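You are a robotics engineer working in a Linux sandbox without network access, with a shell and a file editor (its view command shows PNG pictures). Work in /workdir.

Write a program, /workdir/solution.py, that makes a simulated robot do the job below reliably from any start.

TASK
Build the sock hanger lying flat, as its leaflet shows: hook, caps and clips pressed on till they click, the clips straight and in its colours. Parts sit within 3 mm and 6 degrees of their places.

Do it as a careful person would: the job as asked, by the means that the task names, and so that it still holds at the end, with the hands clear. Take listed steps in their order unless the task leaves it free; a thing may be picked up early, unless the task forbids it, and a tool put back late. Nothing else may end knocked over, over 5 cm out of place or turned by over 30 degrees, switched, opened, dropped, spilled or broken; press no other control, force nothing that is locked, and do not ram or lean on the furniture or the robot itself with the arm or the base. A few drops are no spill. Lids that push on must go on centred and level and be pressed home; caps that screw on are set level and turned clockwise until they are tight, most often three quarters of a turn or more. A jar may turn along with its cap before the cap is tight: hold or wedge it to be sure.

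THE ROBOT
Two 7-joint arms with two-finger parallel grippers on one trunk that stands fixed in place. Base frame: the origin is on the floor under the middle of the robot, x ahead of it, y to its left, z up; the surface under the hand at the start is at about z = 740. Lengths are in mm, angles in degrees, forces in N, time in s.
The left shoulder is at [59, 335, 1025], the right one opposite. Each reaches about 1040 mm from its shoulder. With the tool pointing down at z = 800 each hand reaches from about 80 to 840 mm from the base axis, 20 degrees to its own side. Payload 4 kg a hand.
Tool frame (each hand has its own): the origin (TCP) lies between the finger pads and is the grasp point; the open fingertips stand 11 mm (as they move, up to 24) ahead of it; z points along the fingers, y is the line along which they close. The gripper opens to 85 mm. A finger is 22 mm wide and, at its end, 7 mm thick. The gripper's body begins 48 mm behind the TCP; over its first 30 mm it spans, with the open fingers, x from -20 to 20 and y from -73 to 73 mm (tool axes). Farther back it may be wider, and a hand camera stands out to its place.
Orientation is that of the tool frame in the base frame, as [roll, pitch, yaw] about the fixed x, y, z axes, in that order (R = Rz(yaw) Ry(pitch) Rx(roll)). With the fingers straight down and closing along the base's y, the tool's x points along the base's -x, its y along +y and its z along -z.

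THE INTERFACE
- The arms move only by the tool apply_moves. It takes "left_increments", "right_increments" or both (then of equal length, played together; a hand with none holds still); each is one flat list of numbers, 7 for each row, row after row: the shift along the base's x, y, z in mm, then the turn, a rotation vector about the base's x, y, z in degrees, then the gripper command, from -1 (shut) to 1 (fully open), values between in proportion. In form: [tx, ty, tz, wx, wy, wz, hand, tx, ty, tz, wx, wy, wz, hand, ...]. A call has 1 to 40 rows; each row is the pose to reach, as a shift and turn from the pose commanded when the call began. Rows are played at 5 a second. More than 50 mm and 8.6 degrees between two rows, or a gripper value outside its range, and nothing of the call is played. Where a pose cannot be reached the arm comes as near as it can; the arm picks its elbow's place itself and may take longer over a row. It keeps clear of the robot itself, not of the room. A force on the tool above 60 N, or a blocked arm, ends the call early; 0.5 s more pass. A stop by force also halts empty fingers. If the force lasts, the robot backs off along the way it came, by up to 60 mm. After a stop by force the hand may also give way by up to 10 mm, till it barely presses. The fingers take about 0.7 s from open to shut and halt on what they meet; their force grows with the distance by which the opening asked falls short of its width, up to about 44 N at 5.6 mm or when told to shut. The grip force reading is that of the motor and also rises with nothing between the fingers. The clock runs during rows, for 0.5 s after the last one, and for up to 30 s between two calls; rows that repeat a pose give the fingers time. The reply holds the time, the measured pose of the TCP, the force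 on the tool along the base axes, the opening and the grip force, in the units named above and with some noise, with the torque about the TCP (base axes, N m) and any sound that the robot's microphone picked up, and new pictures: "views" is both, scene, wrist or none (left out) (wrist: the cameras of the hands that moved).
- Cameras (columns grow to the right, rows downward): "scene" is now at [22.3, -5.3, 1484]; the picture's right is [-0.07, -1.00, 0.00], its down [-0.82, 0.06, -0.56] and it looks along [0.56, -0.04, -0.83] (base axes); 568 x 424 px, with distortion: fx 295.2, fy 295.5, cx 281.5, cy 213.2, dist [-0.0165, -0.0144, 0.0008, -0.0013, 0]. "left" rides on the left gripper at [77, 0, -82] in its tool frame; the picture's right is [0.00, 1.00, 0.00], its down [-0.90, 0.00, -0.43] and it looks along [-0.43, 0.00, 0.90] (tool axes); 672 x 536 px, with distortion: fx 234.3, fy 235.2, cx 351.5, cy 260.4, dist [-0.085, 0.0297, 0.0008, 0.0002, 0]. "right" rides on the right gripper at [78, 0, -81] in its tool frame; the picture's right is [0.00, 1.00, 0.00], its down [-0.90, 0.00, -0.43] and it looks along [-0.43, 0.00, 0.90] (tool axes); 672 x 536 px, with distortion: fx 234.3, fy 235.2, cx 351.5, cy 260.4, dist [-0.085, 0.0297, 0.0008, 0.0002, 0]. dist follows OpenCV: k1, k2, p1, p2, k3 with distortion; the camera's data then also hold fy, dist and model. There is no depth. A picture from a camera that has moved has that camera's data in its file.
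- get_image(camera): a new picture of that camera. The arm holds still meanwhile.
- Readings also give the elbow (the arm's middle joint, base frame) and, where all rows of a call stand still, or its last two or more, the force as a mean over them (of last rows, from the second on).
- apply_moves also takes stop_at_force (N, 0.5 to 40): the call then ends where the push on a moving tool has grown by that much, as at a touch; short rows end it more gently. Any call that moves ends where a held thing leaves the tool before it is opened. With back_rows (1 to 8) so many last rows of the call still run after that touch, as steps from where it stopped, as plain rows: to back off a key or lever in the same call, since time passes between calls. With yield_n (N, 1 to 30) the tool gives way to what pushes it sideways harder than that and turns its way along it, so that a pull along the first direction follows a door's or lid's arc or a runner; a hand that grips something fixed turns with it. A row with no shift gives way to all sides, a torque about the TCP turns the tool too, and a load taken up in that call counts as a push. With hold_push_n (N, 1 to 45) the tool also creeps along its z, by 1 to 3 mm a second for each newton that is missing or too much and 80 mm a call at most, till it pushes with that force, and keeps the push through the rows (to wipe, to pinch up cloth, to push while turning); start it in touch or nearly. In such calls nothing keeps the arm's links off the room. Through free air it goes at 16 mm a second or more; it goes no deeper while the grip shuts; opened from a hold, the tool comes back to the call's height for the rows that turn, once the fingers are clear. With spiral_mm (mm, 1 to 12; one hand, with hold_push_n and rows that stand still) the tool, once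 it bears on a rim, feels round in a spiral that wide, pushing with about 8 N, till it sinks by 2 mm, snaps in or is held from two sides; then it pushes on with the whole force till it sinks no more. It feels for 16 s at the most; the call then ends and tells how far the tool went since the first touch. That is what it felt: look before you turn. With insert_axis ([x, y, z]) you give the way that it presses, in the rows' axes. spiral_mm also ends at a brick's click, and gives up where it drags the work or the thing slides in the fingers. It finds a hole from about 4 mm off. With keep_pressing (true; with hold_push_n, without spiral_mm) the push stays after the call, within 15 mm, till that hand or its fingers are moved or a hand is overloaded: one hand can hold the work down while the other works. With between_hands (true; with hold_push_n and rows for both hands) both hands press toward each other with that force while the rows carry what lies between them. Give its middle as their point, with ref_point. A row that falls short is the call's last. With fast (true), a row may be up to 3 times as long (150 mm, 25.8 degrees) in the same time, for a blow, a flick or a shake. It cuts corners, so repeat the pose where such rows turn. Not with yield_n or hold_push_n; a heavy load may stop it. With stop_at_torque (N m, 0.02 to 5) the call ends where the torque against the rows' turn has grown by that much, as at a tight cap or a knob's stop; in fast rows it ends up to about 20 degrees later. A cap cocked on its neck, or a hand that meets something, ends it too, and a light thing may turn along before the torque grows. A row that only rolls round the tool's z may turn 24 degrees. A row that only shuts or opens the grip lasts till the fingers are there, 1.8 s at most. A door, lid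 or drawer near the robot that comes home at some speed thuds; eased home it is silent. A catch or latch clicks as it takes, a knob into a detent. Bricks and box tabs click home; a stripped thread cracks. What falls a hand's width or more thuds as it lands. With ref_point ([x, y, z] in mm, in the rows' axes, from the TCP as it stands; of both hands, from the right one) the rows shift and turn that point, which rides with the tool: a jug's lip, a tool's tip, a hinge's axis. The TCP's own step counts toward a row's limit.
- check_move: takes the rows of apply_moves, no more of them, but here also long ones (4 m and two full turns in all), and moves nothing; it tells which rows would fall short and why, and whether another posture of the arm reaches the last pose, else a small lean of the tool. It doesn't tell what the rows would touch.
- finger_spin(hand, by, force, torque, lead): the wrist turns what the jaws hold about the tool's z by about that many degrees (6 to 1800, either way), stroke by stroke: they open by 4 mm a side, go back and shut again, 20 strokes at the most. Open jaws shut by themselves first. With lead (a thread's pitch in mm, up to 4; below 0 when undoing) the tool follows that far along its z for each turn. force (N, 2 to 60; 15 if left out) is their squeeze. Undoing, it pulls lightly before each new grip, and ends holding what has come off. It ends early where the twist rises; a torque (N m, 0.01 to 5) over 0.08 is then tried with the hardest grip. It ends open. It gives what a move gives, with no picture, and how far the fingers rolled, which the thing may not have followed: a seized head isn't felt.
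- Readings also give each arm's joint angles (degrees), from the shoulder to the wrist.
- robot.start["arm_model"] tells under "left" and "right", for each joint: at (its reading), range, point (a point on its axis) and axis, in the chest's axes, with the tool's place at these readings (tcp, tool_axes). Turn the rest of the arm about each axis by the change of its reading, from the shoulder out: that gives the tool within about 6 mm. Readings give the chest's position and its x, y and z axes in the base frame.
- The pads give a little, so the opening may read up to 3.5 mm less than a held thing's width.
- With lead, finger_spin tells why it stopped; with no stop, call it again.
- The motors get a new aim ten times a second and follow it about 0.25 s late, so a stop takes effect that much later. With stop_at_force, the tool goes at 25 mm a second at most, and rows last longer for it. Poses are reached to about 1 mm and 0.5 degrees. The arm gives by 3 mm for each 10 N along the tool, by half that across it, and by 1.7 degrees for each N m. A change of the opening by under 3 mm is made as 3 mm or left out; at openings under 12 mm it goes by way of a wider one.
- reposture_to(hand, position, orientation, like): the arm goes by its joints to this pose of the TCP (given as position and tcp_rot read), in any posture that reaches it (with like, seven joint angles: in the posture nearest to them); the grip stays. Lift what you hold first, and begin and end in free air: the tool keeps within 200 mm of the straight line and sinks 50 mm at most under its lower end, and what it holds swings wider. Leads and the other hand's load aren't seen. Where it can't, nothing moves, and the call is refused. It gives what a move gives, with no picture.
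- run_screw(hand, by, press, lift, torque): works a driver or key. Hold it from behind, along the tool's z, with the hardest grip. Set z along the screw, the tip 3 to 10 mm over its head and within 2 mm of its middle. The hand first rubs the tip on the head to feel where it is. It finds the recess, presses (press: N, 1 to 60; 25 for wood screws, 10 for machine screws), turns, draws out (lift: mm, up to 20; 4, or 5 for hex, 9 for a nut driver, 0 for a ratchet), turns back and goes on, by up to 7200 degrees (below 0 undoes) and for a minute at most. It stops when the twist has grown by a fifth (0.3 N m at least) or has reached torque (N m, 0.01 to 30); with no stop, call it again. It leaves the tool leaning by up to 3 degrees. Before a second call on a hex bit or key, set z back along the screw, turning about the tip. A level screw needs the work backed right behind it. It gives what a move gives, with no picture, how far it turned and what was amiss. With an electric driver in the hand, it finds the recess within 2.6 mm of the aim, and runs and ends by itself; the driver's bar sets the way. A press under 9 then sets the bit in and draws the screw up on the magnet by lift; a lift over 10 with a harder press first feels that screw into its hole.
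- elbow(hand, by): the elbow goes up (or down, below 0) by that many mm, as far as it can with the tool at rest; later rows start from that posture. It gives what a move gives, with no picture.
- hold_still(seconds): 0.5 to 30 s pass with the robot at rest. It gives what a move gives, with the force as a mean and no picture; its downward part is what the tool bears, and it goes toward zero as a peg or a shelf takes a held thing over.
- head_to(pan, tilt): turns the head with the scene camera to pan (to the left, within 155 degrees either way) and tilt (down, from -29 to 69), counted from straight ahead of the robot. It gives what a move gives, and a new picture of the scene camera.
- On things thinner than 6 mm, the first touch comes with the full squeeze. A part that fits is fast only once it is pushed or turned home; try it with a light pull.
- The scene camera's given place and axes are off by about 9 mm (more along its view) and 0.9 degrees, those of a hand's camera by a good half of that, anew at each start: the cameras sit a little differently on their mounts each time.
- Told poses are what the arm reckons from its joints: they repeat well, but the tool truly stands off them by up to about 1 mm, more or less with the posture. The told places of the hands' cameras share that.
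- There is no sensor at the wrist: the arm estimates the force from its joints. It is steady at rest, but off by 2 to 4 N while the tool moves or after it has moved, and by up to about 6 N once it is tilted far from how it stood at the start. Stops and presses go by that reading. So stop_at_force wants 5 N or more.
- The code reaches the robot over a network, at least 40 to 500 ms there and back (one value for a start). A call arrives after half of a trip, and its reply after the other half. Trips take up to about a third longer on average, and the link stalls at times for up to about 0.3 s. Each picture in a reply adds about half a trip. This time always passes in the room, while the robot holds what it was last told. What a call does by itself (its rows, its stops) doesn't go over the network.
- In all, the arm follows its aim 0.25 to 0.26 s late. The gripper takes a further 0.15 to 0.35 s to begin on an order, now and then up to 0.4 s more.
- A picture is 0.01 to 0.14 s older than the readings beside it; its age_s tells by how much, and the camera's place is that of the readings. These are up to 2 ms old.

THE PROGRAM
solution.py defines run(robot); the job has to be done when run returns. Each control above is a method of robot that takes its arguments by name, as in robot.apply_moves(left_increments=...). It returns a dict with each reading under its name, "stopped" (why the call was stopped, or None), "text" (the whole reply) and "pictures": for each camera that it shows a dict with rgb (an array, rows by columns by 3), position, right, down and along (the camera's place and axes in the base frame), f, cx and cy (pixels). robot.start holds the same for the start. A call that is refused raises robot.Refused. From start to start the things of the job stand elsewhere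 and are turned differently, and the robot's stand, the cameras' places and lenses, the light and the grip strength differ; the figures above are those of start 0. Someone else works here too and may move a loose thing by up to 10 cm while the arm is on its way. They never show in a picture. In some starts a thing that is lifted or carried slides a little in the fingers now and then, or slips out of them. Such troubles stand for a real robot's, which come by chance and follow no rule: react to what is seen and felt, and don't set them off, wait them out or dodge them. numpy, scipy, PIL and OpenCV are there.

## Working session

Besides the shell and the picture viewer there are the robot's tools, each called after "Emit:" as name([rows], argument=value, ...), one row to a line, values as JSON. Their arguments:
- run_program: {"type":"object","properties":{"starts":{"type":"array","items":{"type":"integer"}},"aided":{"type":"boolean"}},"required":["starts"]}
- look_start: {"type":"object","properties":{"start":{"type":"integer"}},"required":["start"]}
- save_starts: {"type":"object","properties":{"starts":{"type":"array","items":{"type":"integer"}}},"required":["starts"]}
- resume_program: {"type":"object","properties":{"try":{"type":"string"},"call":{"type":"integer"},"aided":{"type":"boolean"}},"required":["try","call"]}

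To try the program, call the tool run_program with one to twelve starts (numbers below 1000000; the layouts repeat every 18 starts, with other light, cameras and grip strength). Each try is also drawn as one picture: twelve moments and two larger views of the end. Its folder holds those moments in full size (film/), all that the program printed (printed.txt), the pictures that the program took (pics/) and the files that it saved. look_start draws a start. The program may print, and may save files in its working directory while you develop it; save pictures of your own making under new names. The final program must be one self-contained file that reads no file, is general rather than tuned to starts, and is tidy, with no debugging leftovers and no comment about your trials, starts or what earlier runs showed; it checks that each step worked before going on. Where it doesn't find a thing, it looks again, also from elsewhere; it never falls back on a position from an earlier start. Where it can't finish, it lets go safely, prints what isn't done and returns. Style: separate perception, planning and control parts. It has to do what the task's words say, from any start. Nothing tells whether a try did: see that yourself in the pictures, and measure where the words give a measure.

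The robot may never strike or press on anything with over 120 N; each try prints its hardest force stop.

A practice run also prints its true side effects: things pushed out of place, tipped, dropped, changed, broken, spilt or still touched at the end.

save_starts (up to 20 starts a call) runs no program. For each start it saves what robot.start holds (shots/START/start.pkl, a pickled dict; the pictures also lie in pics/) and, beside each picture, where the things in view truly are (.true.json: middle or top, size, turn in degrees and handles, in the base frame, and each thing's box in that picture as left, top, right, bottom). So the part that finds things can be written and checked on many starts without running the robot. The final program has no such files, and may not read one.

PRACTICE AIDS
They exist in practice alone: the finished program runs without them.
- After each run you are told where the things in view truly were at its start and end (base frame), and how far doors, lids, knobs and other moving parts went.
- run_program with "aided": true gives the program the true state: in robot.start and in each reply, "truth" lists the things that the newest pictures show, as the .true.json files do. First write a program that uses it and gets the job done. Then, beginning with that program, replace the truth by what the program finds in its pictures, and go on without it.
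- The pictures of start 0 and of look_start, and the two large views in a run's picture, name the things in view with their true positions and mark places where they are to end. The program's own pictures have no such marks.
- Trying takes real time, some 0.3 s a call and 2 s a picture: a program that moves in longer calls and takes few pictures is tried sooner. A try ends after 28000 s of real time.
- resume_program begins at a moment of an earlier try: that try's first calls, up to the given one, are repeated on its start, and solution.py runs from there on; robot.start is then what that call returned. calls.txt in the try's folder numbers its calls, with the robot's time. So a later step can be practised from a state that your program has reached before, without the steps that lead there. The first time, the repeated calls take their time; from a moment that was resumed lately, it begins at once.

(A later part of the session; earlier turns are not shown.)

```bash
cd /workdir && sed -n 1,265p src/44_plan.py
```

```text
# ======================================================================================
# Planning: grasps, and which part goes where next
# ======================================================================================

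FINGER_THICKNESS = 7.0
FINGER = np.array([[x, y, -back] for x in np.linspace(-11, 11, 9)
                   for y, back in ((0, 0), (3.5, 0), (7.5, 0), (7.5, 9), (9, 18), (19, 31), (30, 45))])
BODY = np.array([[x, y, z] for x in (-20, 0, 20) for y, z in ((0, -47), (40, -47), (40, -24), (58, -55), (75, -85))]
                + [[x, y, z] for x, z in ((55, -82), (100, -66), (110, -90)) for y in (0, 24)], float)
CARRY_HEIGHT = 42.0  # of anything's lowest point above the board
RELEASE_GAP = 9.0  # by how much the fingers open to let go
MOUNT_PITCHES = (12, 20, 4, -6, 28)
MOUNT_HOLDS = {  # how far along a part it is held for mounting, how high the fingertips are and how wide it is there
    'hook': (0.0, 7.3, 15.0), 'link': (0.0, 2.5, 12.0), 'cap': (0.0, 2.0, 16.0), 'clip': (-22.0, 2.7, 18.6)}
SQUARING_HOLDS = {'hook': (52.0, 4.0, 51.6), 'link': (0.0, 2.5, 12.0), 'clip': (-52.0, 4.0, 15.5)}
STATIONS = {  # where else it can be held, across its length
    'frame': [(0, -22), (0, 22)], 'bar': [(0, 0), (0, -46), (0, 46), (0, -93), (0, 93)], 'hook': [(0, 0), (52, 0)],
    'link': [(0, 0), (12, 0), (-12, 0)], 'clip': [(-24, 0), (-44, 0), (-58, 0)], 'cap': [(0, 0)]}
HOVERS = {  # where a held part waits beside its seat, so that the camera sees both: ahead and outward
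    'hook': (-60, 0), 'link': (-40, 35), 'cap': (0, 25), 'clip': (-16, 0)}
HOVER_HEIGHT = 22.0
STRAIGHT = {'hook': 2.0, 'clip': 2.5, 'link': 0.75}  # a part that is more askew is straightened
MOST_SAG = {'hook': 7.0, 'link': 6.0, 'cap': 6.0, 'clip': 3.0}  # in the fingers, of a part that is to be mounted
MOST_NUDGES, MOST_TURNS = 5, 5  # for each part
REMOVAL_HEIGHT = 80.0  # the hanger is lifted so high that what leans on it slips off
GRASP_PITCHES = (8, -4, 20, -16, 32, -28, 42)  # a leaning hand reaches farther
GRASP_ROLLS = ((0, 2.0), (10, 1.0), (15, 1.0), (19, 1.0), (24, 1.0), (0, 0.3))  # each with the fingertips' clearance
GRASP_GAPS = ((13, 13), (8, 8), (5, 5), (3, 13), (13, 3), (3, 3))  # between a part and the fingers as they come down
SNUG_GAP = 6.0  # the least that they add up to


@lru_cache(maxsize=200)
def hand_points(width, opening, margin=0.0):
    """Points on the hand's underside while its fingers go from one opening to another."""
    half = np.vstack([FINGER * [1 + margin / 11, 1, 1] + [0, gap / 2, finger_reach(gap)]
                      for gap in np.linspace(width, opening + 2 * margin, 4)] + [BODY])
    return np.vstack([half, half * [1, -1, 1]])


def headroom(relief, tool, points):
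    points = apply(tool, points)
    return float((points[:, 2] - relief.at(points)).min())


def fingers_on(point, pitch, width, yaw=0.0, roll=0.0):
    """The tool's pose with the pads on both sides of a point and their lowest corner at its height."""
    sense = 1.0 if pitch >= 0 else -1.0
    return (shift(*point) @ turn(z=yaw) @ turn(x=roll) @ shift(-sense * 11 * max(0.0, 1 - abs(pitch) / 45))
            @ tool_axes(0, pitch) @ shift(sense * 11, 0, -finger_reach(width)))


def mount_hold(kind, pitch):
    """The tool's pose in the axes of a part that it is to mount."""
    along, height, width = MOUNT_HOLDS[kind]
    tool = fingers_on((along, 0, height), pitch, width)
    if kind == 'clip':  # as near to the eye as the rail lets the fingers come
        tool = shift(-RAIL_WIDTH / 2 - 1.7 - apply(tool, [11, 0, finger_reach(width)])[0]) @ tool
    return tool


def hover_pose(slot, place):
    ahead, outward = HOVERS[slot.kind]
    return place @ shift(ahead, outward * np.sign(slot.seat[1, 3]), HOVER_HEIGHT)


@dataclass
class Hold:
    """How the hand works on a mounted part, in the axes of its place."""
    tool: np.ndarray
    opening: float = 0.0
    point: np.ndarray = None  # where the fingertips bear


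def pressing_holds(kind):
    """Holds in which the shut fingertips rest on a part, as near to its pin as they can without touching that."""
    if kind == 'cap':
        return [Hold(fingers_on((0, 0, 12), pitch, 0), point=12 * UP) for pitch in (0, 8, 16, 24)]
    sense, pitches = (1, (10, 20, 30)) if kind == 'hook' else (-1, (-8, -2, 4))
    tools = [shift(sense * (5.8 + 4 * max(0.0, sense * np.tan(np.radians(pitch)))), 0, 14)
             @ tool_axes(0, pitch) @ shift(sense * 11, 0, -finger_reach(0)) for pitch in pitches]
    return [Hold(tool, point=apply(tool, [-11 * np.sign(pitch), 0, finger_reach(0)]))
            for tool, pitch in zip(tools, pitches)]


def squaring_holds(kind):
    """Holds by which a mounted part can be turned about its pin."""
    along, height, width = SQUARING_HOLDS[kind]
    return [hold for gap in (14, 8) for pitch in MOUNT_PITCHES for hold in (
        Hold(fingers_on((along, 0, height), pitch, width), width + gap),
        Hold(mount_hold(kind, pitch), MOUNT_HOLDS[kind][2] + gap))]


def sits_well(error):
    """Whether a part lies within what the job allows."""
    return error is not None and np.hypot(*error[:2, 3]) < 3 and abs(heading(error)) < 6


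def nearer_side(point):
    return 'left' if point[1] > 0 else 'right'


def both_sides(first):
    return sorted(SIDES, key=lambda side: side != first)


class PinSearch:
    """Where to try next for a pin that was missed: the likeliest place that no touch has ruled out."""
    STEP, SCATTER, CAPTURE = 0.1, 1.1, 0.9

    def __init__(self):
        self.offsets = TopView((0, 0, 0), (4, 4), self.STEP).points
        self.odds = np.exp(-np.linalg.norm(self.offsets, axis=2) / self.SCATTER)

    def next_offset(self):
        odds = cv2.GaussianBlur(self.odds, (0, 0), 0.6 * self.CAPTURE / self.STEP)
        return self.offsets[np.unravel_index(np.argmax(odds), odds.shape)]

    def missed(self, offset):
        self.odds *= 0.02 + ramp(np.linalg.norm((self.offsets - offset)[..., :2], axis=2), self.CAPTURE, 0.6)


def alike_poses(part):
    """The poses in which a part would look as it does."""
    turns = range(0, 360, 360 if part.rest == 1 else {'cap': 30, 'link': 180}.get(part.kind, 360))
    axis = part.lean[:3, 2]
    return sorted((turned_about(part.pose, part.middle, axis * angle) for angle in turns),
                  key=lambda pose: abs(replace(part, pose=pose).yaw))


def squared(pose, point, across):
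    """A part's pose after the jaws have turned its nearest axis onto the line along which they close."""
    cosines = across @ pose[:3, :3]
    nearest = np.argmax(np.abs(cosines))
    twist = np.cross(pose[:3, nearest] * np.sign(cosines[nearest]), across)
    return turned_about(pose, point, np.degrees(twist / np.sinc(np.arcsin(min(1.0, np.linalg.norm(twist))) / np.pi)))


@dataclass
class Handling:
    """How a part is held to be laid down again."""
    attitude: np.ndarray  # in which it is let go
    rest: int  # in which it then lands
    stations: list
    leans: list  # the hand's yaw against the part, and its pitch
    height: float = -2.0  # of the fingertips above the part's underside, at least
    gap: float = RELEASE_GAP
    roll: float = 0.0  # of the hand, to either side
    clearance: float = 2.0  # under the fingertips

    def landing(self, kind, pose, level):
        """The pose in which a part comes to lie: it falls about its lowest corner."""
        foot = HULLS[kind][np.argmin(apply(pose, HULLS[kind])[:, 2])]
        flat = lying(kind, self.rest, 0, 0, heading(pose @ inverse(self.attitude)), level)
        return shift(*(apply(pose, foot) - apply(flat, foot))[:2]) @ flat


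def either_way(pitches):
    return [(yaw, pitch) for pitch in pitches for yaw in (0, 180)]


def carrying(part):
    """Moves a part as it lies."""
    return Handling(RESTS[part.kind][part.rest], part.rest, STATIONS[part.kind], either_way(GRASP_PITCHES))


def rolling(axis, stations, height):
    """Rolls a long part off its side, as far as lets its edge meet the board just before the lower finger."""
    lean = np.degrees(np.arctan2(FINGER_THICKNESS, height)) + 3
    return Handling(turn(*lean * np.array(axis)), 0, stations, either_way((0, 14, -14)), height, gap=6.0)


def upending(sense, station):
    """Swings a part that lies upside down over its eye, and stands it on that, leaning the right way."""
    leans = [(90 - 90 * sense, pitch) for pitch in (58, 50, 66)]
    return Handling(turn(y=65 * sense), 0, [station], leans, gap=2 * RELEASE_GAP)


TIPPINGS = {  # for each rest but the upright one
    ('cap', 1): Handling(turn(y=14), 0, STATIONS['cap'], [(0, -26), (180, 50)]),
    ('cap', 2): Handling(turn(y=104), 1, STATIONS['cap'], [(0, -26), (180, 50)]),
    ('bar', 1): rolling((0, 1, 0), STATIONS['bar'], 11.0),
    ('bar', 2): rolling((0, -1, 0), STATIONS['bar'], 11.0),
    ('bar', 3): replace(rolling((0, 1, 0), STATIONS['bar'][1:], 11.0), height=-2.0, roll=20, clearance=1.0),
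    ('link', 1): rolling((1, 0, 0), STATIONS['link'], 8.5),
    ('clip', 1): rolling((1, 0, 0), [(-46, 0), (-54, 0)], 10.5),
    ('clip', 2): rolling((-1, 0, 0), [(-46, 0), (-54, 0)], 10.5),
    ('clip', 3): upending(1, (-56, 0)),
    ('link', 2): upending(1, (-12, 0)),
    ('hook', 1): upending(-1, (52, 0))}


def next_hold(part):
    """About how the hand will come for a part."""
    if part.rest == 0 and part.kind in MOUNT_HOLDS:
        return part.pose @ mount_hold(part.kind, MOUNT_PITCHES[0])
    handling = TIPPINGS[part.kind, part.rest] if part.rest else carrying(part)
    flip, pitch = handling.leans[0]
    point = apply(part.pose, [*handling.stations[0], MIDDLES[part.kind][2]])
    return fingers_on(point, pitch, 16, part.yaw + flip + (90 if part.kind in FACES else 0))


@dataclass
class Grasp:
    part: Part
    tool: np.ndarray
    grip: np.ndarray  # the part's pose in the tool frame once the jaws have shut
    width: float
    opening: float
    handling: Handling

    def holds(self, width):
        """Whether shut fingers that stand so wide apart have the part between them."""
        return width > max(3.0, self.width / 2 - 2)

    @property
    def sink(self):
        """How much higher the hand has to stay till its fingers are nearly shut, if one hangs lower."""
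        return (self.opening - self.width - SNUG_GAP) / 2 * abs(self.tool[2, 1])


@dataclass
class Plan:
    side: str
    grasp: Grasp
    slot: Slot = None  # where the part is mounted
    target: np.ndarray = None  # or else its pose when it is let go

    @property
    def part(self):
        return self.grasp.part

    @property
    def tool(self):
        return self.grasp.tool


@dataclass
class Nudge:
    """A plan to slide a part along under the shut fingertips."""
    side: str
    part: Part
    tool: np.ndarray
    stroke: np.ndarray


@dataclass
class Removal:
    """A plan to lift the capped hanger by its bar, and to set it down at another site."""
    side: str
    grasp: Grasp
    motion: np.ndarray


def mount_grasps(part, pitch, relief):
    """Grasps from which an upright part can go straight onto its pin."""
    width = MOUNT_HOLDS[part.kind][2]
    for pose in alike_poses(part):
        pose = lying(part.kind, 0, *part.middle[:2], heading(pose), part.middle[2] - MIDDLES[part.kind][2])
        tool = pose @ mount_hold(part.kind, pitch)
        for gap in (16, 10, SNUG_GAP):
            if headroom(relief, tool, hand_points(width, width + gap, 1.5)) > 1.2:
                yield Grasp(part, tool, inverse(tool) @ pose, width, width + gap, carrying(part))
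                break
```

```bash
cd /workdir && cat src/64_handler.py src/70_job.py
```

```text
# ======================================================================================
# Control: handling the parts
# ======================================================================================

PIN_DEPTH = 8.0  # how far a part goes down its pin


class Handler:
    """Picks parts up, lays them down, mounts and straightens them with the working arm."""

    def __init__(self, arms, scene):
        self.arms, self.scene = arms, scene

    @property
    def arm(self):
        return self.arms.working

    def rise(self):
        self.arm.move(self.arm.raised(self.arm.pose, self.scene.level), row_shift=15)

    def check_load(self, view):
        """Sees how the held part really lies in the fingers. Returns whether that is plain."""
        arm = self.arm
        part = find_held(view, arm.held)
        if part.score > 0.45:
            arm.grasp.grip = inverse(arm.pose) @ part.pose
        return part.score > 0.45

    def grip(self, grasp):
        """Comes down round a part and shuts the fingers on it."""
        arm, part, above = self.arm, grasp.part, shift(z=24 + grasp.sink) @ grasp.tool
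        arm.opening = grasp.opening
        arm.go(arm.raised(above, self.scene.level), above, then=[grasp.tool])
        short = arm.lower(shift(z=grasp.sink) @ grasp.tool, 4)
        if short > 2:  # the force reading errs in motion, so a touch counts only if it comes again
            arm.move(shift(z=4) @ arm.pose)
            short = arm.lower(shift(z=grasp.sink) @ grasp.tool, 2)
        if short < 2 and grasp.sink > 0.5:
            arm.set_opening(grasp.width + SNUG_GAP)
            short = arm.lower(grasp.tool, 2) / 2
        if short > 2:
            raise Trouble(f'the fingers met something at the {part.name}')
        arm.set_opening(0)
        if not grasp.holds(arm.width) or arm.width > grasp.opening - 2:
            raise Trouble(f'the fingers missed the {part.name}')

    def pick(self, grasp):
        arm, scene, part = self.arm, self.scene, grasp.part
        part.misses += 1
        self.grip(grasp)
        missed_by = inverse(grasp.tool) @ arm.pose
        grasp.grip = shift(0, missed_by[1, 3], 0) @ inverse(missed_by) @ grasp.grip
        if part.kind not in FACES and scene.relief(scene.built()).crowds(part):
            self.ease_off_work(grasp)
        arm.grasp = grasp
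        scene.take(part)
        arm.move(shift(z=8) @ arm.pose, arm.raised(arm.pose, scene.level), row_shift=20)

    def ease_off_work(self, grasp):
        """Lifts a part that lies by the hanger a little, and puts it back if the hanger comes along."""
        arm, scene, part, start = self.arm, self.scene, grasp.part, self.arm.pose
        arm.move(shift(z=20) @ start, row_shift=5)
        if scene.work_lies_still(arm.look(), replace(part, pose=arm.pose @ grasp.grip)):
            return
        arm.lower(start, 3)
        self.let_go()
        if part.slot and distance(part.pose, scene.place(part.slot)) < 4:  # it was pressed home, though not heard
            scene.fill(part.slot, part)
        raise Trouble(f'the {part.name} is caught on the hanger')

    def nudge(self, plan):
        """Slides a part along under the shut fingertips."""
        arm, part, above = self.arm, plan.part, shift(z=14) @ plan.tool
        part.nudges, part.misses, self.scene.fresh = part.nudges + 1, 0, []
        arm.opening = 0
        arm.go(arm.raised(above, self.scene.level), above, then=[plan.tool])
        if arm.lower(shift(z=-12) @ plan.tool, 2) > 1:
            arm.play(arm.rows([arm.pose, shift(*plan.stroke) @ arm.pose], 4), hold_push_n=TOUCH_FORCE)
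            part.pose = shift(*plan.stroke) @ part.pose
        self.rise()

    def move_work(self, plan):
        """Lifts the hanger off whatever lies within it, and sets it down elsewhere."""
        arm, scene, lift = self.arm, self.scene, shift(z=REMOVAL_HEIGHT)
        start, goal = plan.grasp.tool, plan.motion @ plan.grasp.tool
        arm.go(lift @ start, then=[start, lift @ start, lift @ goal, goal])
        self.grip(plan.grasp)
        arm.move(lift @ start, lift @ goal, shift(z=20) @ goal, row_shift=12)
        arm.lower(goal, 3)
        for rail in scene.rails:
            rail.pose = plan.motion @ rail.pose
        for part in scene.loose:
            part.misses = part.nudges = part.failures = 0
        self.let_go()

    def let_go(self, gap=RELEASE_GAP):
        """Opens the fingers a little, and draws them back and up; a finger that lies under the part slides out level."""
        arm = self.arm
        arm.set_opening(arm.width + gap)
        arm.grasp = None
        backward = -arm.pose[:3, 2]
        if lies_sideways(arm.pose):
            goals = [shift(z=2.5) @ arm.pose, shift(*26 * backward[:2], 4) @ arm.pose]
        else:
            goals = [shift(*22 * backward if backward[2] < 0.85 else 14 * UP) @ arm.pose]
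        arm.move(*goals, arm.raised(goals[-1], self.scene.level), row_shift=15)

    def lay_down(self, target):
        """Carries the held part to a pose on the board and lets it go there."""
        arm, scene, grasp = self.arm, self.scene, self.arm.grasp
        part, handling, tool = grasp.part, grasp.handling, target @ inverse(grasp.grip)
        over, landed = arm.raised(tool, scene.level), handling.landing(part.kind, target, scene.level)
        if over[2, 3] > arm.pose[2, 3] + 12:
            arm.try_going(at_height(arm.pose, over[2, 3]))
        arm.go(over, then=[tool])
        view = arm.look()
        self.check_load(view)
        part.pose = arm.held.pose
        scene.observe(view, apply(landed, MIDDLES[part.kind]), 100, arm.held)
        if scene.obstacles(part).space(apply(landed, CLOUDS[part.kind])).min() < 3:
            raise Trouble(f'something lies where the {part.name} was to go')
        tool = let_go_at(grasp, target, scene.level) @ inverse(grasp.grip)
        arm.move(shift(z=22) @ tool)
        arm.lower(shift(z=-5 * lies_sideways(tool)) @ tool, 4)
        part.pose, part.rest = handling.landing(part.kind, arm.held.pose, scene.level), handling.rest
        part.doubted = False
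        scene.loose.append(part)
        scene.fresh, scene.passed_on = [], part
        self.let_go(handling.gap)

    def thread(self, start, goal, tries):
        """Lowers an eye from just above its pin to well down it. Returns whether it went on."""
        arm, search = self.arm, PinSearch()
        for _ in range(tries):
            offset = shift(*search.next_offset())
            arm.settle(offset @ start)
            if arm.lower(offset @ goal, 1.5) < 0.62 * (start[2, 3] - goal[2, 3] - 3):
                return True
            search.missed(place_of(arm.pose) - place_of(start))
            arm.move(shift(z=start[2, 3] - arm.pose[2, 3] + 1) @ arm.pose)
        return False

    def thread_link(self, slot, tries):
        """Tilts the link onto the bar's pin first, then draws the bar along till the frame's pin fits too."""
        arm, scene = self.arm, self.scene
        seat, tool = scene.place(slot), inverse(arm.grasp.grip)
        pin = apply(scene.bar.pose, [0, slot.seat[1, 3], END_PIN_TOP])
        tilted = turn(z=heading(seat)) @ turn(y=-5) @ shift(RAIL_SPACING / 2)
        start, goal = (shift(*pin + height * UP) @ tilted @ tool for height in (3, -5.5))
        arm.move(shift(z=6) @ start, row_shift=20)
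        if not self.thread(start, goal, tries):
            return False
        pin = apply(seat, [-RAIL_SPACING / 2, 0, pin[2] - seat[2, 3] - 5.5])
        if not self.thread(shift(*pin) @ tilted @ tool, shift(z=0.5) @ seat @ tool, 2 * tries):
            return False
        arm.lower(at_height(arm.pose, (seat @ tool)[2, 3]), 1.5)
        return True

    def bring_onto_pin(self, slot):
        """Holds the part beside its pin, sees where both are, and threads it."""
        arm, scene, intended = self.arm, self.scene, self.arm.grasp.grip
        rails = [scene.frame, scene.bar] if slot.kind == 'link' else [scene.rail(slot.base)]
        for tries in (3, 5, 8):
            hover = hover_pose(slot, scene.place(slot)) @ inverse(arm.grasp.grip)
            arm.go(arm.raised(hover, scene.level), hover, then=[scene.place(slot) @ inverse(arm.grasp.grip)])
            view = arm.look()
            if not self.check_load(view) or slope(inverse(intended) @ arm.grasp.grip) > MOST_SAG[slot.kind]:
                raise Trouble(f'the part for {slot.name} is held badly')
            if min([scene.track(view, rail, arm.held) for rail in rails]) < 0.5:
                raise Trouble('the work has moved')
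            seat = scene.place(slot) @ inverse(arm.grasp.grip)
            lowest = shift(z=4 if slot.kind == 'hook' else 0) @ seat
            if headroom(scene.obstacles(None), lowest, hand_points(arm.width, arm.width + RELEASE_GAP, -1)) < 0:
                raise Trouble(f'the fingers have no room at {slot.name}')
            if slot.kind == 'link':
                done = self.thread_link(slot, tries)
            else:
                arm.move(at_height(seat, hover[2, 3]), row_shift=20)
                done = self.thread(shift(z=PIN_DEPTH + 3) @ seat, seat, tries)
            if done:
                return
            self.rise()
        raise Trouble(f"the pin for {slot.name} wasn't found")

    def look_at_seat(self, slot):
        """A picture of the part under the hand, and how that lies in its place: None if it isn't seen there."""
        self.arm.set_opening(FULL_OPENING)
        view = self.arm.look()
        if self.scene.track(view, self.scene.rail(slot.base)) < 0.5:
            raise Trouble('the work has moved')
        return view, self.scene.seat_error(view, slot)

    def hover_over(self, slot, holds):
        """Brings either hand over a part. Returns the first of the holds that it can take from there."""
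        scene = self.scene
        relief = scene.relief([part for part in scene.others(None) if part.slot is not slot])
        for hold, arm in itertools.product(holds, self.arms):
            tool, straight = scene.swung(slot) @ hold.tool, scene.place(slot) @ hold.tool
            if headroom(relief, tool, hand_points(hold.opening, hold.opening, 1)) > 0 and arm.reach.allows(tool, 30):
                if self.arms.use(arm.side).try_going(arm.raised(tool, scene.level), then=[tool, straight]):
                    return hold
        raise Trouble(f'neither hand gets at {slot.name}')

    def press_with_fingertips(self, slot):
        """Presses a part that sits on its pin with the shut fingertips. It swivels only till then."""
        while True:
            hold = self.hover_over(slot, pressing_holds(slot.kind))
            error = self.look_at_seat(slot)[1]
            if error is None or np.hypot(*error[:2, 3]) > 3:
                raise Trouble(f"the part for {slot.name} isn't on its pin")
            if slot.kind == 'cap' or abs(slot.askew) < STRAIGHT[slot.kind] or slot.turns >= MOST_TURNS:
                break
            self.straighten(slot)
        arm, place = self.arm, self.scene.swung(slot)
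        arm.clicked = False
        arm.set_opening(0)
        arm.settle(shift(z=12) @ place @ hold.tool)
        if arm.lower(shift(z=-3) @ place @ hold.tool, 1.5) < 7:
            arm.press(apply(place, hold.point))

    def straighten(self, slot):
        """Grips a part that sits on its pin as it lies, and turns it straight."""
        scene, slot.turns = self.scene, slot.turns + 1
        hold = self.hover_over(slot, squaring_holds(slot.kind))
        self.look_at_seat(slot)
        arm, tool = self.arm, scene.swung(slot) @ hold.tool
        arm.set_opening(hold.opening)
        arm.settle(shift(z=18) @ tool)
        if arm.lower(tool, 3) > 2:
            raise Trouble(f'the fingers met something at {slot.name}')
        arm.set_opening(0)
        arm.move(at_height(scene.place(slot) @ hold.tool, arm.pose[2, 3]), row_shift=3)
        slot.askew = 0.0
        if slot.kind == 'link':
            scene.bar.pose = scene.place(scene.slot_of('bar'))
        self.let_go()

    def mount(self, slot):
        """Brings the held part onto its pin, presses it home and checks it."""
        arm, scene, part = self.arm, self.scene, self.arm.grasp.part
        arm.clicked = False
        self.bring_onto_pin(slot)
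        if slot.kind in ('cap', 'clip'):
            arm.lower(at_height(arm.pose, (scene.place(slot) @ inverse(arm.grasp.grip))[2, 3] - 2), 1.5)
            arm.press((place_of(scene.place(slot)) + place_of(arm.pose)) / 2)
        part.pose, part.slot, slot.askew = scene.place(slot), slot, 0.0
        scene.loose.append(part)
        if arm.clicked:
            scene.fill(slot, part)
        self.let_go()
        if slot.kind == 'link':
            view, error = self.look_at_seat(slot)
            if not scene.lies_on_pins(view, slot, error):
                raise Trouble(f"{slot.name} doesn't lie on its pins")
            return scene.fill(slot, part)
        if not slot.filled:
            self.press_with_fingertips(slot)
            if not self.arm.clicked:
                raise Trouble(f"{slot.name} didn't click")
            scene.fill(slot, part)
            self.rise()
        self.look_at_seat(slot)

    def free_hand(self):
        """After trouble: lifts the hand clear, and finds out whether it still holds its part."""
        arm, scene = self.arm, self.scene
        if arm.grasp:
            arm.set_opening(0)
        if arm.grasp and not arm.grasp.holds(arm.width):
            scene.loose += [scene.frame] * (arm.grasp.part is scene.frame)
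            arm.grasp = None
        if not arm.grasp and arm.opening == 0 and arm.width > 2:
            arm.set_opening(arm.width + RELEASE_GAP)
        self.rise()

    def set_down(self):
        """Lowers whatever is held till it touches, and lets it go."""
        arm = self.arm
        if arm.grasp:
            underside = apply(arm.held.pose, HULLS[arm.held.kind])[:, 2].min()
            arm.lower(shift(z=self.scene.level - BOARD_THICKNESS - underside) @ arm.pose, 4)
            self.let_go()


# ======================================================================================
# Control: the job
# ======================================================================================

MOST_TROUBLES, MOST_STEPS, MOST_INSPECTIONS = 25, 250, 6
BUILDING_SLACK = 4.0  # till the hanger is complete, its links may lie so many times more askew


class Builder:
    """Looks, plans and acts, one part at a time, till the hanger is built."""

    def __init__(self, robot, arms, scout):
        self.refusal, self.arms, self.scout, self.scene = robot.Refused, arms, scout, scout.scene
        self.planner = Planner(self.scene, {arm.side: arm.reach for arm in arms})
        self.handler = Handler(arms, self.scene)
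        self.part = None  # the one being dealt with
        self.errors, self.inspections = None, 0  # how the parts of the built hanger lay when last seen

    def search(self, slots):
        names = {f'{slot.colour} {slot.kind}' for slot in slots}
        known = [part for part in self.scene.loose if part.name in names]
        for part in known:
            part.failures, part.misses = part.failures + 1, 0
        if not self.scout.search([part.middle for part in known],
                                 lambda: self.planner.next_plan(slots, self.arms.working.side)):
            raise Trouble(f'no {" or ".join(sorted(names))} can be found and taken')

    def advance(self, slots):
        """Takes one step toward filling the slots."""
        scene, planner = self.scene, self.planner
        for part in scene.loose:
            if part.kind == slots[0].kind and part.kind in FACES and planner.in_place(part):
                self.part = part
                return scene.fill(slots[0], part) if part in scene.fresh else self.scout.look_at(part, part.yaw + 90)
        plan = planner.next_plan(slots, self.arms.working.side)
        if plan is None:
            return self.search(slots)
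        if isinstance(plan, Removal):
            return self.move_work()
        link = planner.link_to_turn(BUILDING_SLACK)
        if link and isinstance(plan, Plan) and plan.slot:
            return self.square(link)
        self.part = plan.part
        if plan.side != self.arms.working.side or self.part not in scene.fresh:
            self.arms.use(plan.side)
            return self.scout.look_at(self.part, heading(plan.tool @ DOWN))
        if isinstance(plan, Nudge):
            return self.handler.nudge(plan)
        self.handler.pick(plan.grasp)
        return self.handler.mount(plan.slot) if plan.slot else self.handler.lay_down(plan.target)

    def move_work(self):
        """Takes the hanger to its new site, if a fresh look shows that to be clear."""
        self.scout.review()
        self.scout.review_site(self.planner.site)
        plan = self.planner.make_room(both_sides(self.arms.working.side))
        if isinstance(plan, Removal):
            self.planner.site = None
            self.arms.use(plan.side)
            self.handler.move_work(plan)
            self.scout.review()

    def square(self, link):
        self.handler.straighten(link)
        self.scout.review()

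    def touch_up(self):
        """Inspects the built hanger and squares it if need be. Returns whether nothing more is to be done."""
        self.errors = self.scout.inspect()
        link = self.planner.link_to_turn(1 + 0.25 * self.inspections)
        self.inspections += 1
        if link is None or self.inspections >= MOST_INSPECTIONS:
            return True
        self.square(link)
        return False

    def recover(self):
        """After trouble: lays down what is held, and looks again at all that may have changed."""
        scene, arm = self.scene, self.arms.working
        below = np.r_[arm.pose[:2, 3], scene.level]
        self.handler.free_hand()
        if arm.grasp:
            self.handler.lay_down(self.planner.resting_place(arm.grasp, arm.side))
        self.scout.review()
        self.scout.look_around(below, 230, 170)
        scene.fresh = []

    def step(self):
        """Does the next thing. Returns whether the job is finished."""
        self.part = None
        for rail in self.planner.strayed_rails():
            self.scene.loosen(rail)
        slots = self.scene.next_slots()
        if not slots:
            return self.touch_up()
        self.advance(slots)
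        return False

    def build(self):
        troubles, disturbed = 0, False
        for _ in range(MOST_STEPS):
            try:
                if disturbed:
                    self.recover()
                    disturbed = False
                if self.step():
                    return
            except (Trouble, self.refusal) as trouble:
                troubles, disturbed = troubles + 1, True
                print(f'Trouble: {trouble}')
                if troubles > MOST_TROUBLES:
                    raise Trouble('too much went wrong') from trouble
                if self.part:
                    self.part.failures += 1
                    self.part.doubted = bool(self.arms.working.grasp) or self.part.failures > 1
                    self.part = None
        raise Trouble('the job makes no headway')

    def undone(self):
        if self.scene.next_slots():
            return [slot.name for slot in self.scene.slots if not slot.filled]
        if self.errors is None:
            return ['the final check']
        return [f'the straight seat of {slot.name}' for slot, error in self.errors.items() if not sits_well(error)]


def run(robot):
    arms = Arms(robot)
    scout = Scout(arms)
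    try:
        scout.explore()
    except (Trouble, robot.Refused) as trouble:
        print(f'Stopped: {trouble}\nNot done: the whole hanger')
        return
    builder = Builder(robot, arms, scout)
    for stage in (builder.build, builder.handler.set_down, builder.handler.free_hand, arms.park):
        try:
            stage()
        except (Trouble, robot.Refused) as trouble:
            print(f'Stopped: {trouble}')
    undone = builder.undone()
    print('Not done: ' + ', '.join(undone) if undone else 'The sock hanger is built.')
```

```bash
cd /workdir && cat src/62_scout.py; cat build.sh wrap/dev_wrap.py lg sm rs.py tx/short.py
```

```text
# ======================================================================================
# Control: taking the cameras to where they see what is needed
# ======================================================================================

INSPECTION_STOPS = np.array([[85, 0, 0], [-40, 85, 0], [-40, -85, 0], [-125, -85, 0], [-125, 85, 0]])  # frame's axes


class Scout:
    """Builds up the scene and keeps it up to date."""

    def __init__(self, arms):
        self.arms, self.scene, self.searches = arms, None, 0

    def view_of(self, point, gap, yaws=(0,), pitch=12.0, roll=0.0, ray=-27.0):
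        """A picture of a point by the working hand, or None if it can't get there."""
        arm = self.arms.working
        arm.opening = FULL_OPENING
        for yaw in yaws:
            for pose in arm.reach.viewpoints(np.asarray(point, float), gap, yaw, pitch, roll, ray):
                if arm.try_going(arm.raised(pose, self.scene.level)):
                    return arm.look()
        return None

    def view_by_either(self, *arguments, **options):
        for arm in self.arms:
            self.arms.use(arm.side)
            view = self.view_of(*arguments, **options)
            if view:
                return view
        return None

    def find_workplace(self):
        for ahead, pitch in ((380, 20), (420, 35), (400, 5)):
            views = []
            for arm in self.arms:
                arm.go(shift(ahead, 280 * arm.reach.outward, 1000) @ tool_axes(0, pitch))
                views.append(arm.look())
            board = find_board(views)
            if board is None:
                continue
            for view in views:
                view.camera.cast = measure_cast(view, board)
            frame = find_rail(views, board, 'frame', 'white')
            if frame is not None:
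                return Scene(board, 40.0, frame)
        raise Trouble('the board with the frame is nowhere to be seen')

    def survey(self, side):
        """Looks over one half of the table, and learns from the frame how that hand's camera sits."""
        scene, arm = self.scene, self.arms.use(side)
        outward, first_mount = arm.reach.outward, arm.camera.mount
        for _ in range(3):
            views = [self.view_of(apply(scene.board, [ahead, 280 * outward, 0]), 330, pitch=pitch, ray=-pitch)
                     for ahead, pitch in ((-30, 0), (70, 15))]
            views += [self.view_of(apply(scene.frame.pose, [25, 0, 10]), gap, [yaw * outward], 10, roll * outward, -10)
                      for gap, yaw, roll in ((250, -70, 0), (250, 60, 0), (220, 0, -25), (160, 0, 0), (300, 0, 0))]
            views = [view for view in views if view]
            frame, found = calibrate(views, scene.frame.pose)
            if found > 0.8:
                arm.camera.calibrated = True
                scene.frame.pose = frame
                return views
            arm.camera.mount = first_mount
            frame = find_rail(views[-1:], scene.board, 'frame', 'white')
            scene.frame.pose = scene.frame.pose if frame is None else frame
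        raise Trouble(f"the {side} camera's pictures of the frame don't agree")

    def read_leaflet(self):
        """Finds the leaflet and reads the clips' colours from it."""
        scene = self.scene
        for aside in (0, -120, 120):
            view = self.view_of(apply(scene.board, [190, aside, 0]), 260, pitch=18, ray=0)
            scene.leaflet = view and find_leaflet(view, scene.board)
            if scene.leaflet is None:
                continue
            self.arms.set_room(leaflet=scene.leaflet, leaflet_width=LEAFLET_WIDTH + 20)
            scene.observe(view, apply(scene.board, [190, aside, 0]), 250)
            plan = apply(scene.leaflet, on_leaflet(PLAN_MIDDLE, 30.0))
            for arm, gap in itertools.product(self.arms, (180, 160, 200)):
                self.arms.use(arm.side)
                view = self.view_of(plan, gap, [heading(scene.leaflet)], pitch=20, ray=5)
                leaflet = view and find_leaflet(view, scene.board)
                colours = leaflet is not None and read_colours(view, leaflet)
                if colours:
                    return colours
        raise Trouble("the leaflet can't be read")

    def explore(self):
        """Finds the board, the leaflet and the parts."""
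        scene = self.scene = self.find_workplace()
        self.arms.set_room(middle=scene.board[1, 3], half_width=TABLE_WIDTH / 2 - 10,
                           leaflet=scene.board @ shift(BOARD_DEPTH / 2 + 40, 0, -BOARD_THICKNESS))
        for arm, other in itertools.permutations(self.arms):
            arm.reach.set_room(other_hand=place_of(other.reach.parking) + [30, 0, 0])
        views, levels = [], []
        for side in SIDES:
            views += self.survey(side)
            levels.append(scene.frame.pose[2, 3] + FACE_SEEMS_LOWER)
        scene.board = level_fit(views, BOARD, 'wood', at_height(scene.board, np.mean(levels)), [10, 5, 3])[0]
        scene.rim = find_rim(views, scene.board)
        scene.frame.pose = at_height(scene.frame.pose, scene.level)
        scene.steps = building_steps(*self.read_leaflet())
        for view in views:
            height = view.pose[2, 3] - scene.level
            if height > 270:
                scene.observe(view, place_of(view.pose), 0.95 * height)
        scene.fresh = []

    def look_around(self, point, gap, radius, yaw=0.0):
        """Brings what is known around a point up to date. Returns the picture, or None."""
        scene, view = self.scene, self.view_of(point, gap, yaw + np.array([0, 45, -45, 90, -90, 180]))
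        if not view:
            return None
        if scene.relief(scene.built()).space(np.asarray(point)) < 25 and not scene.work_lies_still(view):
            raise Trouble('the work has moved')
        scene.observe(view, point, radius)
        return view

    def look_at(self, part, yaw):
        if part is self.scene.frame:
            self.review()
            self.scene.fresh = [part]
        elif not self.look_around(part.middle, 290 if part.kind == 'bar' else 185, 110, yaw):
            raise Trouble(f"the {part.name} can't be seen")

    def overviews(self, site):
        """Pictures from above of the hanger's site, each from elsewhere, and the point that they look at."""
        middle = apply(site, [-40, 0, 0])
        for gap, yaw in ((290, 0), (350, 30), (350, -30)):
            view = self.view_by_either(middle, gap, [yaw, yaw + 45, yaw - 45], pitch=10, ray=-18)
            if view:
                yield view, middle

    def review(self):
        """Looks at the whole work."""
        for view, middle in self.overviews(self.scene.frame.pose):
            if self.scene.locate_work(view):
                return self.scene.observe(view, middle, 240)
        raise Trouble("the work can't be found")

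    def review_site(self, site):
        for view, middle in self.overviews(site):
            return self.scene.observe(view, middle, 240)
        raise Trouble("the new site can't be seen")

    def search(self, first_stops, is_enough):
        """Goes over the table, each time from elsewhere, till enough is known. Returns whether it is."""
        self.searches += 1
        stops = [apply(self.scene.board, [x, y, 0]) for y in (0, 220, 440, -220, -440) for x in (-120, 20, 170)]
        for point in first_stops + stops:
            self.arms.use(nearer_side(point))
            self.look_around(point, 250 - 25 * (self.searches % 3), 170, yaw=40 * (self.searches % 3 - 1))
            if is_enough():
                return True
        return False

    def inspect(self):
        """Looks closely at the built hanger. Returns how each part lies in its place: None if it isn't seen there."""
        scene, errors, shears = self.scene, {}, []
        stops = apply(scene.frame.pose, INSPECTION_STOPS)
        nearest = {slot: np.argmin(np.linalg.norm(stops - apply(scene.place(slot), MIDDLES[slot.kind]), axis=1))
                   for slot in scene.slots if slot.kind not in FACES}
        for number, stop in enumerate(stops):
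            view = self.view_by_either(stop, 200, heading(scene.frame.pose) + np.array([0, 30, -30]), ray=-12)
            slots = [slot for slot in nearest if nearest[slot] == number]
            found = {rail.kind: scene.track(view, rail) if view else 0.0 for rail in (scene.frame, scene.bar)}
            if min(found[slot.base] for slot in slots) < 0.5:
                raise Trouble('the work has moved')
            if min(found.values()) > 0.7 and any(slot.kind == 'link' for slot in slots):
                shears.append(scene.offset(scene.bar))
            errors.update({slot: scene.seat_error(view, slot) for slot in slots})
        if not shears:
            raise Trouble("the bar and the frame can't be seen together")
        bar = scene.slot_of('bar')
        errors[bar] = halfway(shears[0], shears[-1])
        scene.bar.pose = scene.place(bar) @ errors[bar]
        return errors
#!/bin/bash
# build.sh [final] [extra python lines]
cd /workdir
cat src/*.py > solution.py
if [ "$1" != final ]; then
  cat wrap/dev_wrap.py >> solution.py
  [ -n "$1" ] && printf '%s\n' "$1" >> solution.py
fi
python3 -c "import ast;ast.parse(open('solution.py').read())" && wc -l solution.py


# ---------------------------------------------------------------- development logging
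import pickle, time, traceback, functools
np.set_printoptions(suppress=True, precision=2, linewidth=250)
LOG = open('log.txt', 'w')
DEV = dict(depth=0, calls=0, looks=[], t=0.0, cpu=time.process_time())
def P(*a): print('  ' * DEV['depth'] + ' '.join(str(x) for x in a), file=LOG, flush=True)
def ps(pose): return f'[{pose[0,3]:.1f} {pose[1,3]:.1f} {pose[2,3]:.1f} h{heading(pose):.1f} t{np.degrees(np.arccos(np.clip(pose[2,2],-1,1))):.1f}]'
def ts(pose):
    y = heading(pose @ DOWN); r = rotation_vector(turn(z=-y) @ pose @ DOWN)
    return f'[{pose[0,3]:.1f} {pose[1,3]:.1f} {pose[2,3]:.1f} y{y:.1f} p{-r[1]:.1f} r{r[0]:.1f}]'
def show(x):
    if isinstance(x, Part): return f'{x.name} r{x.rest} {ps(x.pose)} s{x.score:.2f}'
    if isinstance(x, Slot): return f'<{x.name}>'
    if isinstance(x, Grasp): return f'G({show(x.part)} tool{ts(x.tool)} w{x.width:.1f} o{x.opening:.1f})'
    if isinstance(x, Plan): return f'Plan({x.side} {show(x.grasp)} -> {show(x.slot) if x.slot else ps(x.target)})'
    if isinstance(x, Nudge): return f'Nudge({x.side} {show(x.part)} tool{ts(x.tool)} {show(x.stroke)})'
    if isinstance(x, Removal): return f'Removal({x.side} {show(x.grasp)} by {ps(x.motion)})'
    if isinstance(x, View): return f'view{getattr(x, "number", "")}'
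    if isinstance(x, np.ndarray): return (ts(x) if x[2, 2] < -0.2 else ps(x)) if x.shape == (4, 4) else str(x)
    if isinstance(x, (list, tuple)): return '(' + ', '.join(show(y) for y in x[:12]) + ')'
    if isinstance(x, float): return f'{x:.2f}'
    return str(x)[:80]
def traced(owner, name, result=True, args=True):
    f = getattr(owner, name) if owner else globals()[name]
    @functools.wraps(f)
    def g(*a, **k):
        P(f'> {name}', *(show(x) for x in a[1 if owner else 0:] if args)); DEV['depth'] += 1; t0 = time.process_time()
        try: r = f(*a, **k)
        finally: DEV['depth'] -= 1
        if result and r is not None: P(f'< {name}', show(r), f'({time.process_time() - t0:.1f}s)')
        return r
    setattr(owner, name, g) if owner else globals().__setitem__(name, g)
class Spy:
    def __init__(self, robot): self.r, self.start, self.Refused = robot, robot.start, robot.Refused
    def __getattr__(self, name):
        def call(**k):
            try: o = getattr(self.r, name)(**k)
            except self.Refused as x: P('REFUSED', name, x); raise
            DEV['calls'] += 1; DEV['t'] = o.get('t', DEV['t']); DEV['reply'] = o
            side = k.get('hand') or k.get('camera') or ('left' if 'left_increments' in k else 'right')
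            if name != 'get_image':
                pose = shift(*o[side + '_position']); pose[:3, :3] = Rotation.from_euler('xyz', o[side + '_tcp_rot'], degrees=True).as_matrix()
                n = len(k.get(side + '_increments', ())) // 7
                P(f'#{DEV["calls"]} {DEV["t"]:.0f}s {side[0]} {name if not n else n}', ts(pose), 'F', np.array(o.get(side + '_mean force', o[side + '_contact_force'])).round(0), f'w{o[side + "_width"]}',
                  {a: b for a, b in k.items() if a in ('stop_at_force', 'hold_push_n')} or '', 'STOP ' + str(o['stopped'])[-50:] if o.get('stopped') else '', 'HEARD ' + str(o['heard']) if o.get('heard') else '')
            return o
        return call
_look = Arm.look
def look(self):
    v = _look(self); v.number = DEV['calls'] + 1; b = DEV.get('builder'); sc = b and b.scene
    parts = lambda l: [(p.kind, p.colour, p.pose.copy(), p.rest) for p in l]
    DEV['looks'].append(dict(n=v.number, side=self.side, tool=v.tool, width=v.width, mount=self.camera.mount, cast=self.camera.cast, calibrated=self.camera.calibrated,
        held=self.grasp and parts([self.held])[0], truth=DEV['reply'].get('truth'),
        scene=sc and dict(board=sc.board, rim=sc.rim, leaflet=sc.leaflet, frame=sc.frame.pose, bar=sc.bar and sc.bar.pose, loose=parts(sc.loose), slots=[(s.colour, s.filled) for s in sc.slots])))
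    P(f'#{DEV["calls"]} picture {v.number:03d}_{self.side}')
    return v
Arm.look = look
_observe = Scene.observe
def observe(self, view, focus, radius, held=None):
    t0 = time.process_time(); before = {id(p): (p, p.pose) for p in self.loose}; _observe(self, view, focus, radius, held)
    P(f'observe {show(view)} {np.array(focus)} {radius:.0f} ({time.process_time() - t0:.1f}s)')
    for p in self.loose:
        if id(p) not in before: P('   new', show(p))
        elif p in self.fresh: P('   fresh', show(p), 'moved', (p.pose - before[id(p)][1])[:3, 3])
    for p, _ in before.values():
        if p not in self.loose: P('   gone', show(p))
Scene.observe = observe
_track = Scene.track
def track(self, view, rail, held=None):
    b = rail.pose; f = _track(self, view, rail, held); P('track', rail.kind, f'{f:.2f}', ps(rail.pose), 'moved', ps(inverse(b) @ rail.pose)); return f
Scene.track = track
_held = find_held
def find_held(view, part):
    r = _held(view, part); d = inverse(part.pose) @ r.pose; P('held', show(r), 'moved', d[:3, 3], rotation_vector(d)); return r
for _o, _names in ((Scout, 'find_workplace survey read_leaflet look_at review search'), (Builder, 'recover'),
                   (Handler, 'pick ease_off_work nudge move_work lay_down thread thread_link press_with_fingertips mount straighten set_down')):
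    for _n in _names.split(): traced(_o, _n)
traced(Planner, 'next_plan', args=False); traced(Scene, 'fill'); traced(Scene, 'loosen'); traced(Arm, 'press'); traced(None, 'calibrate', args=False)
_seat = Scene.seat_error
def seat_error(self, view, slot):
    r = _seat(self, view, slot); P('seat', slot.name, None if r is None else ps(r)); return r
Scene.seat_error = seat_error
_inspect = Scout.inspect
def inspect(self):
    r = _inspect(self); P('INSPECTED', '; '.join(f"{s.name[4:]} " + ('None' if e is None else f'{e[0,3]:.1f} {e[1,3]:.1f} h{heading(e):.1f}') for s, e in r.items())); return r
Scout.inspect = inspect
_init = Scout.__init__
def __init__(self, arms): DEV['builder'] = self; _init(self, arms)
Scout.__init__ = __init__
_Tinit = Trouble.__init__
def _t(self, *a): P('!! TROUBLE', *a); _Tinit(self, *a)
Trouble.__init__ = _t
_run = run
def run(robot):
    try: _run(Spy(robot))
    except Exception: P(traceback.format_exc()); print(traceback.format_exc()[-900:])
    finally:
        P('END', DEV['calls'], 'calls', DEV['t'], 's; cpu', round(time.process_time() - DEV['cpu']))
        pickle.dump(dict(looks=DEV['looks'], start={k: v for k, v in robot.start.items() if k != 'pictures'}), open('looks.pkl', 'wb'))
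#!/bin/bash
# lg RUN FROM TO : compact log;  lg RUN g PATTERN
f=$(ls -d runs/*$1* | tail -1)/log.txt
c() { sed "s/{'stop_at_force': \([0-9]*\)}/s\1/; s/{'hold_push_n': \([0-9]*\)}/H\1/; s/  */ /g; s/ *$//; s/; the commanded pose is now the measured one//; s/ t0.0\]/]/g; s/ 749.[0-9] / /g" | cut -c1-${W:-170}; }
if [ "$2" = g ]; then grep -nE "$3" $f | c; else sed -n "$2,$3p" $f | grep -v 'next_plan$' | c; fi
#!/bin/bash
# sm RUN [FROM [N]] : one line per pick / trouble
f=$(ls -d runs/*$1* | tail -1)/log.txt
grep -nE "TROUBLE|INSPECTED|> straighten|> nudge|> move_work|> press_with|END|^ *> pick|> lay_down|> mount|> search|loosen|Traceback" $f | awk -F: -v a=${2:-0} '$1>=a' | sed -E "s/ +/ /g; s/; the commanded pose is now the measured one//; s/ t0.0\]/]/g; s/ 749.[0-9] / /g; s/\.[0-9]+//g; s/ s[01] tool\[[-0-9 ]*/ [/; s/> pick G\(//; s/the (left|right) arm was stopped: stopped in//" | awk '/> (lay_down|mount)/{sub(/^[0-9]+: ?> (lay_down|mount)/," ->"); printf "%s",$0; next}{printf "\n%s",$0}' | cut -c1-${W:-170} | head -${3:-70}
"""rs.py RUN CALL [extra] : solution.py that takes up the state of the last picture up to CALL"""
import sys,pickle,glob,base64,subprocess
d=sorted(glob.glob(f'runs/*{sys.argv[1]}*'))[-1]; call=int(sys.argv[2]); L=pickle.load(open(d+'/looks.pkl','rb'))
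looks=[l for l in L['looks'] if l['n']<=call+1]
state=dict(start={k:L['start'][k] for k in ('arm_model','chest position')},scene=looks[-1]['scene'],side=looks[-1]['side'],
  cams={s:[(l['mount'],l['cast']) for l in looks if l['side']==s][-1] for s in ('left','right')})
subprocess.run(['./build.sh','MOST_TROUBLES = 8; MOST_STEPS = 60'])
open('solution.py','a').write(f"STATE = pickle.loads(__import__('base64').b64decode({base64.b64encode(pickle.dumps(state))!r}))\n"+open('wrap/resume.py').read()+(open(sys.argv[3]).read() if len(sys.argv)>3 else ''))
MOST_STEPS = 16
```

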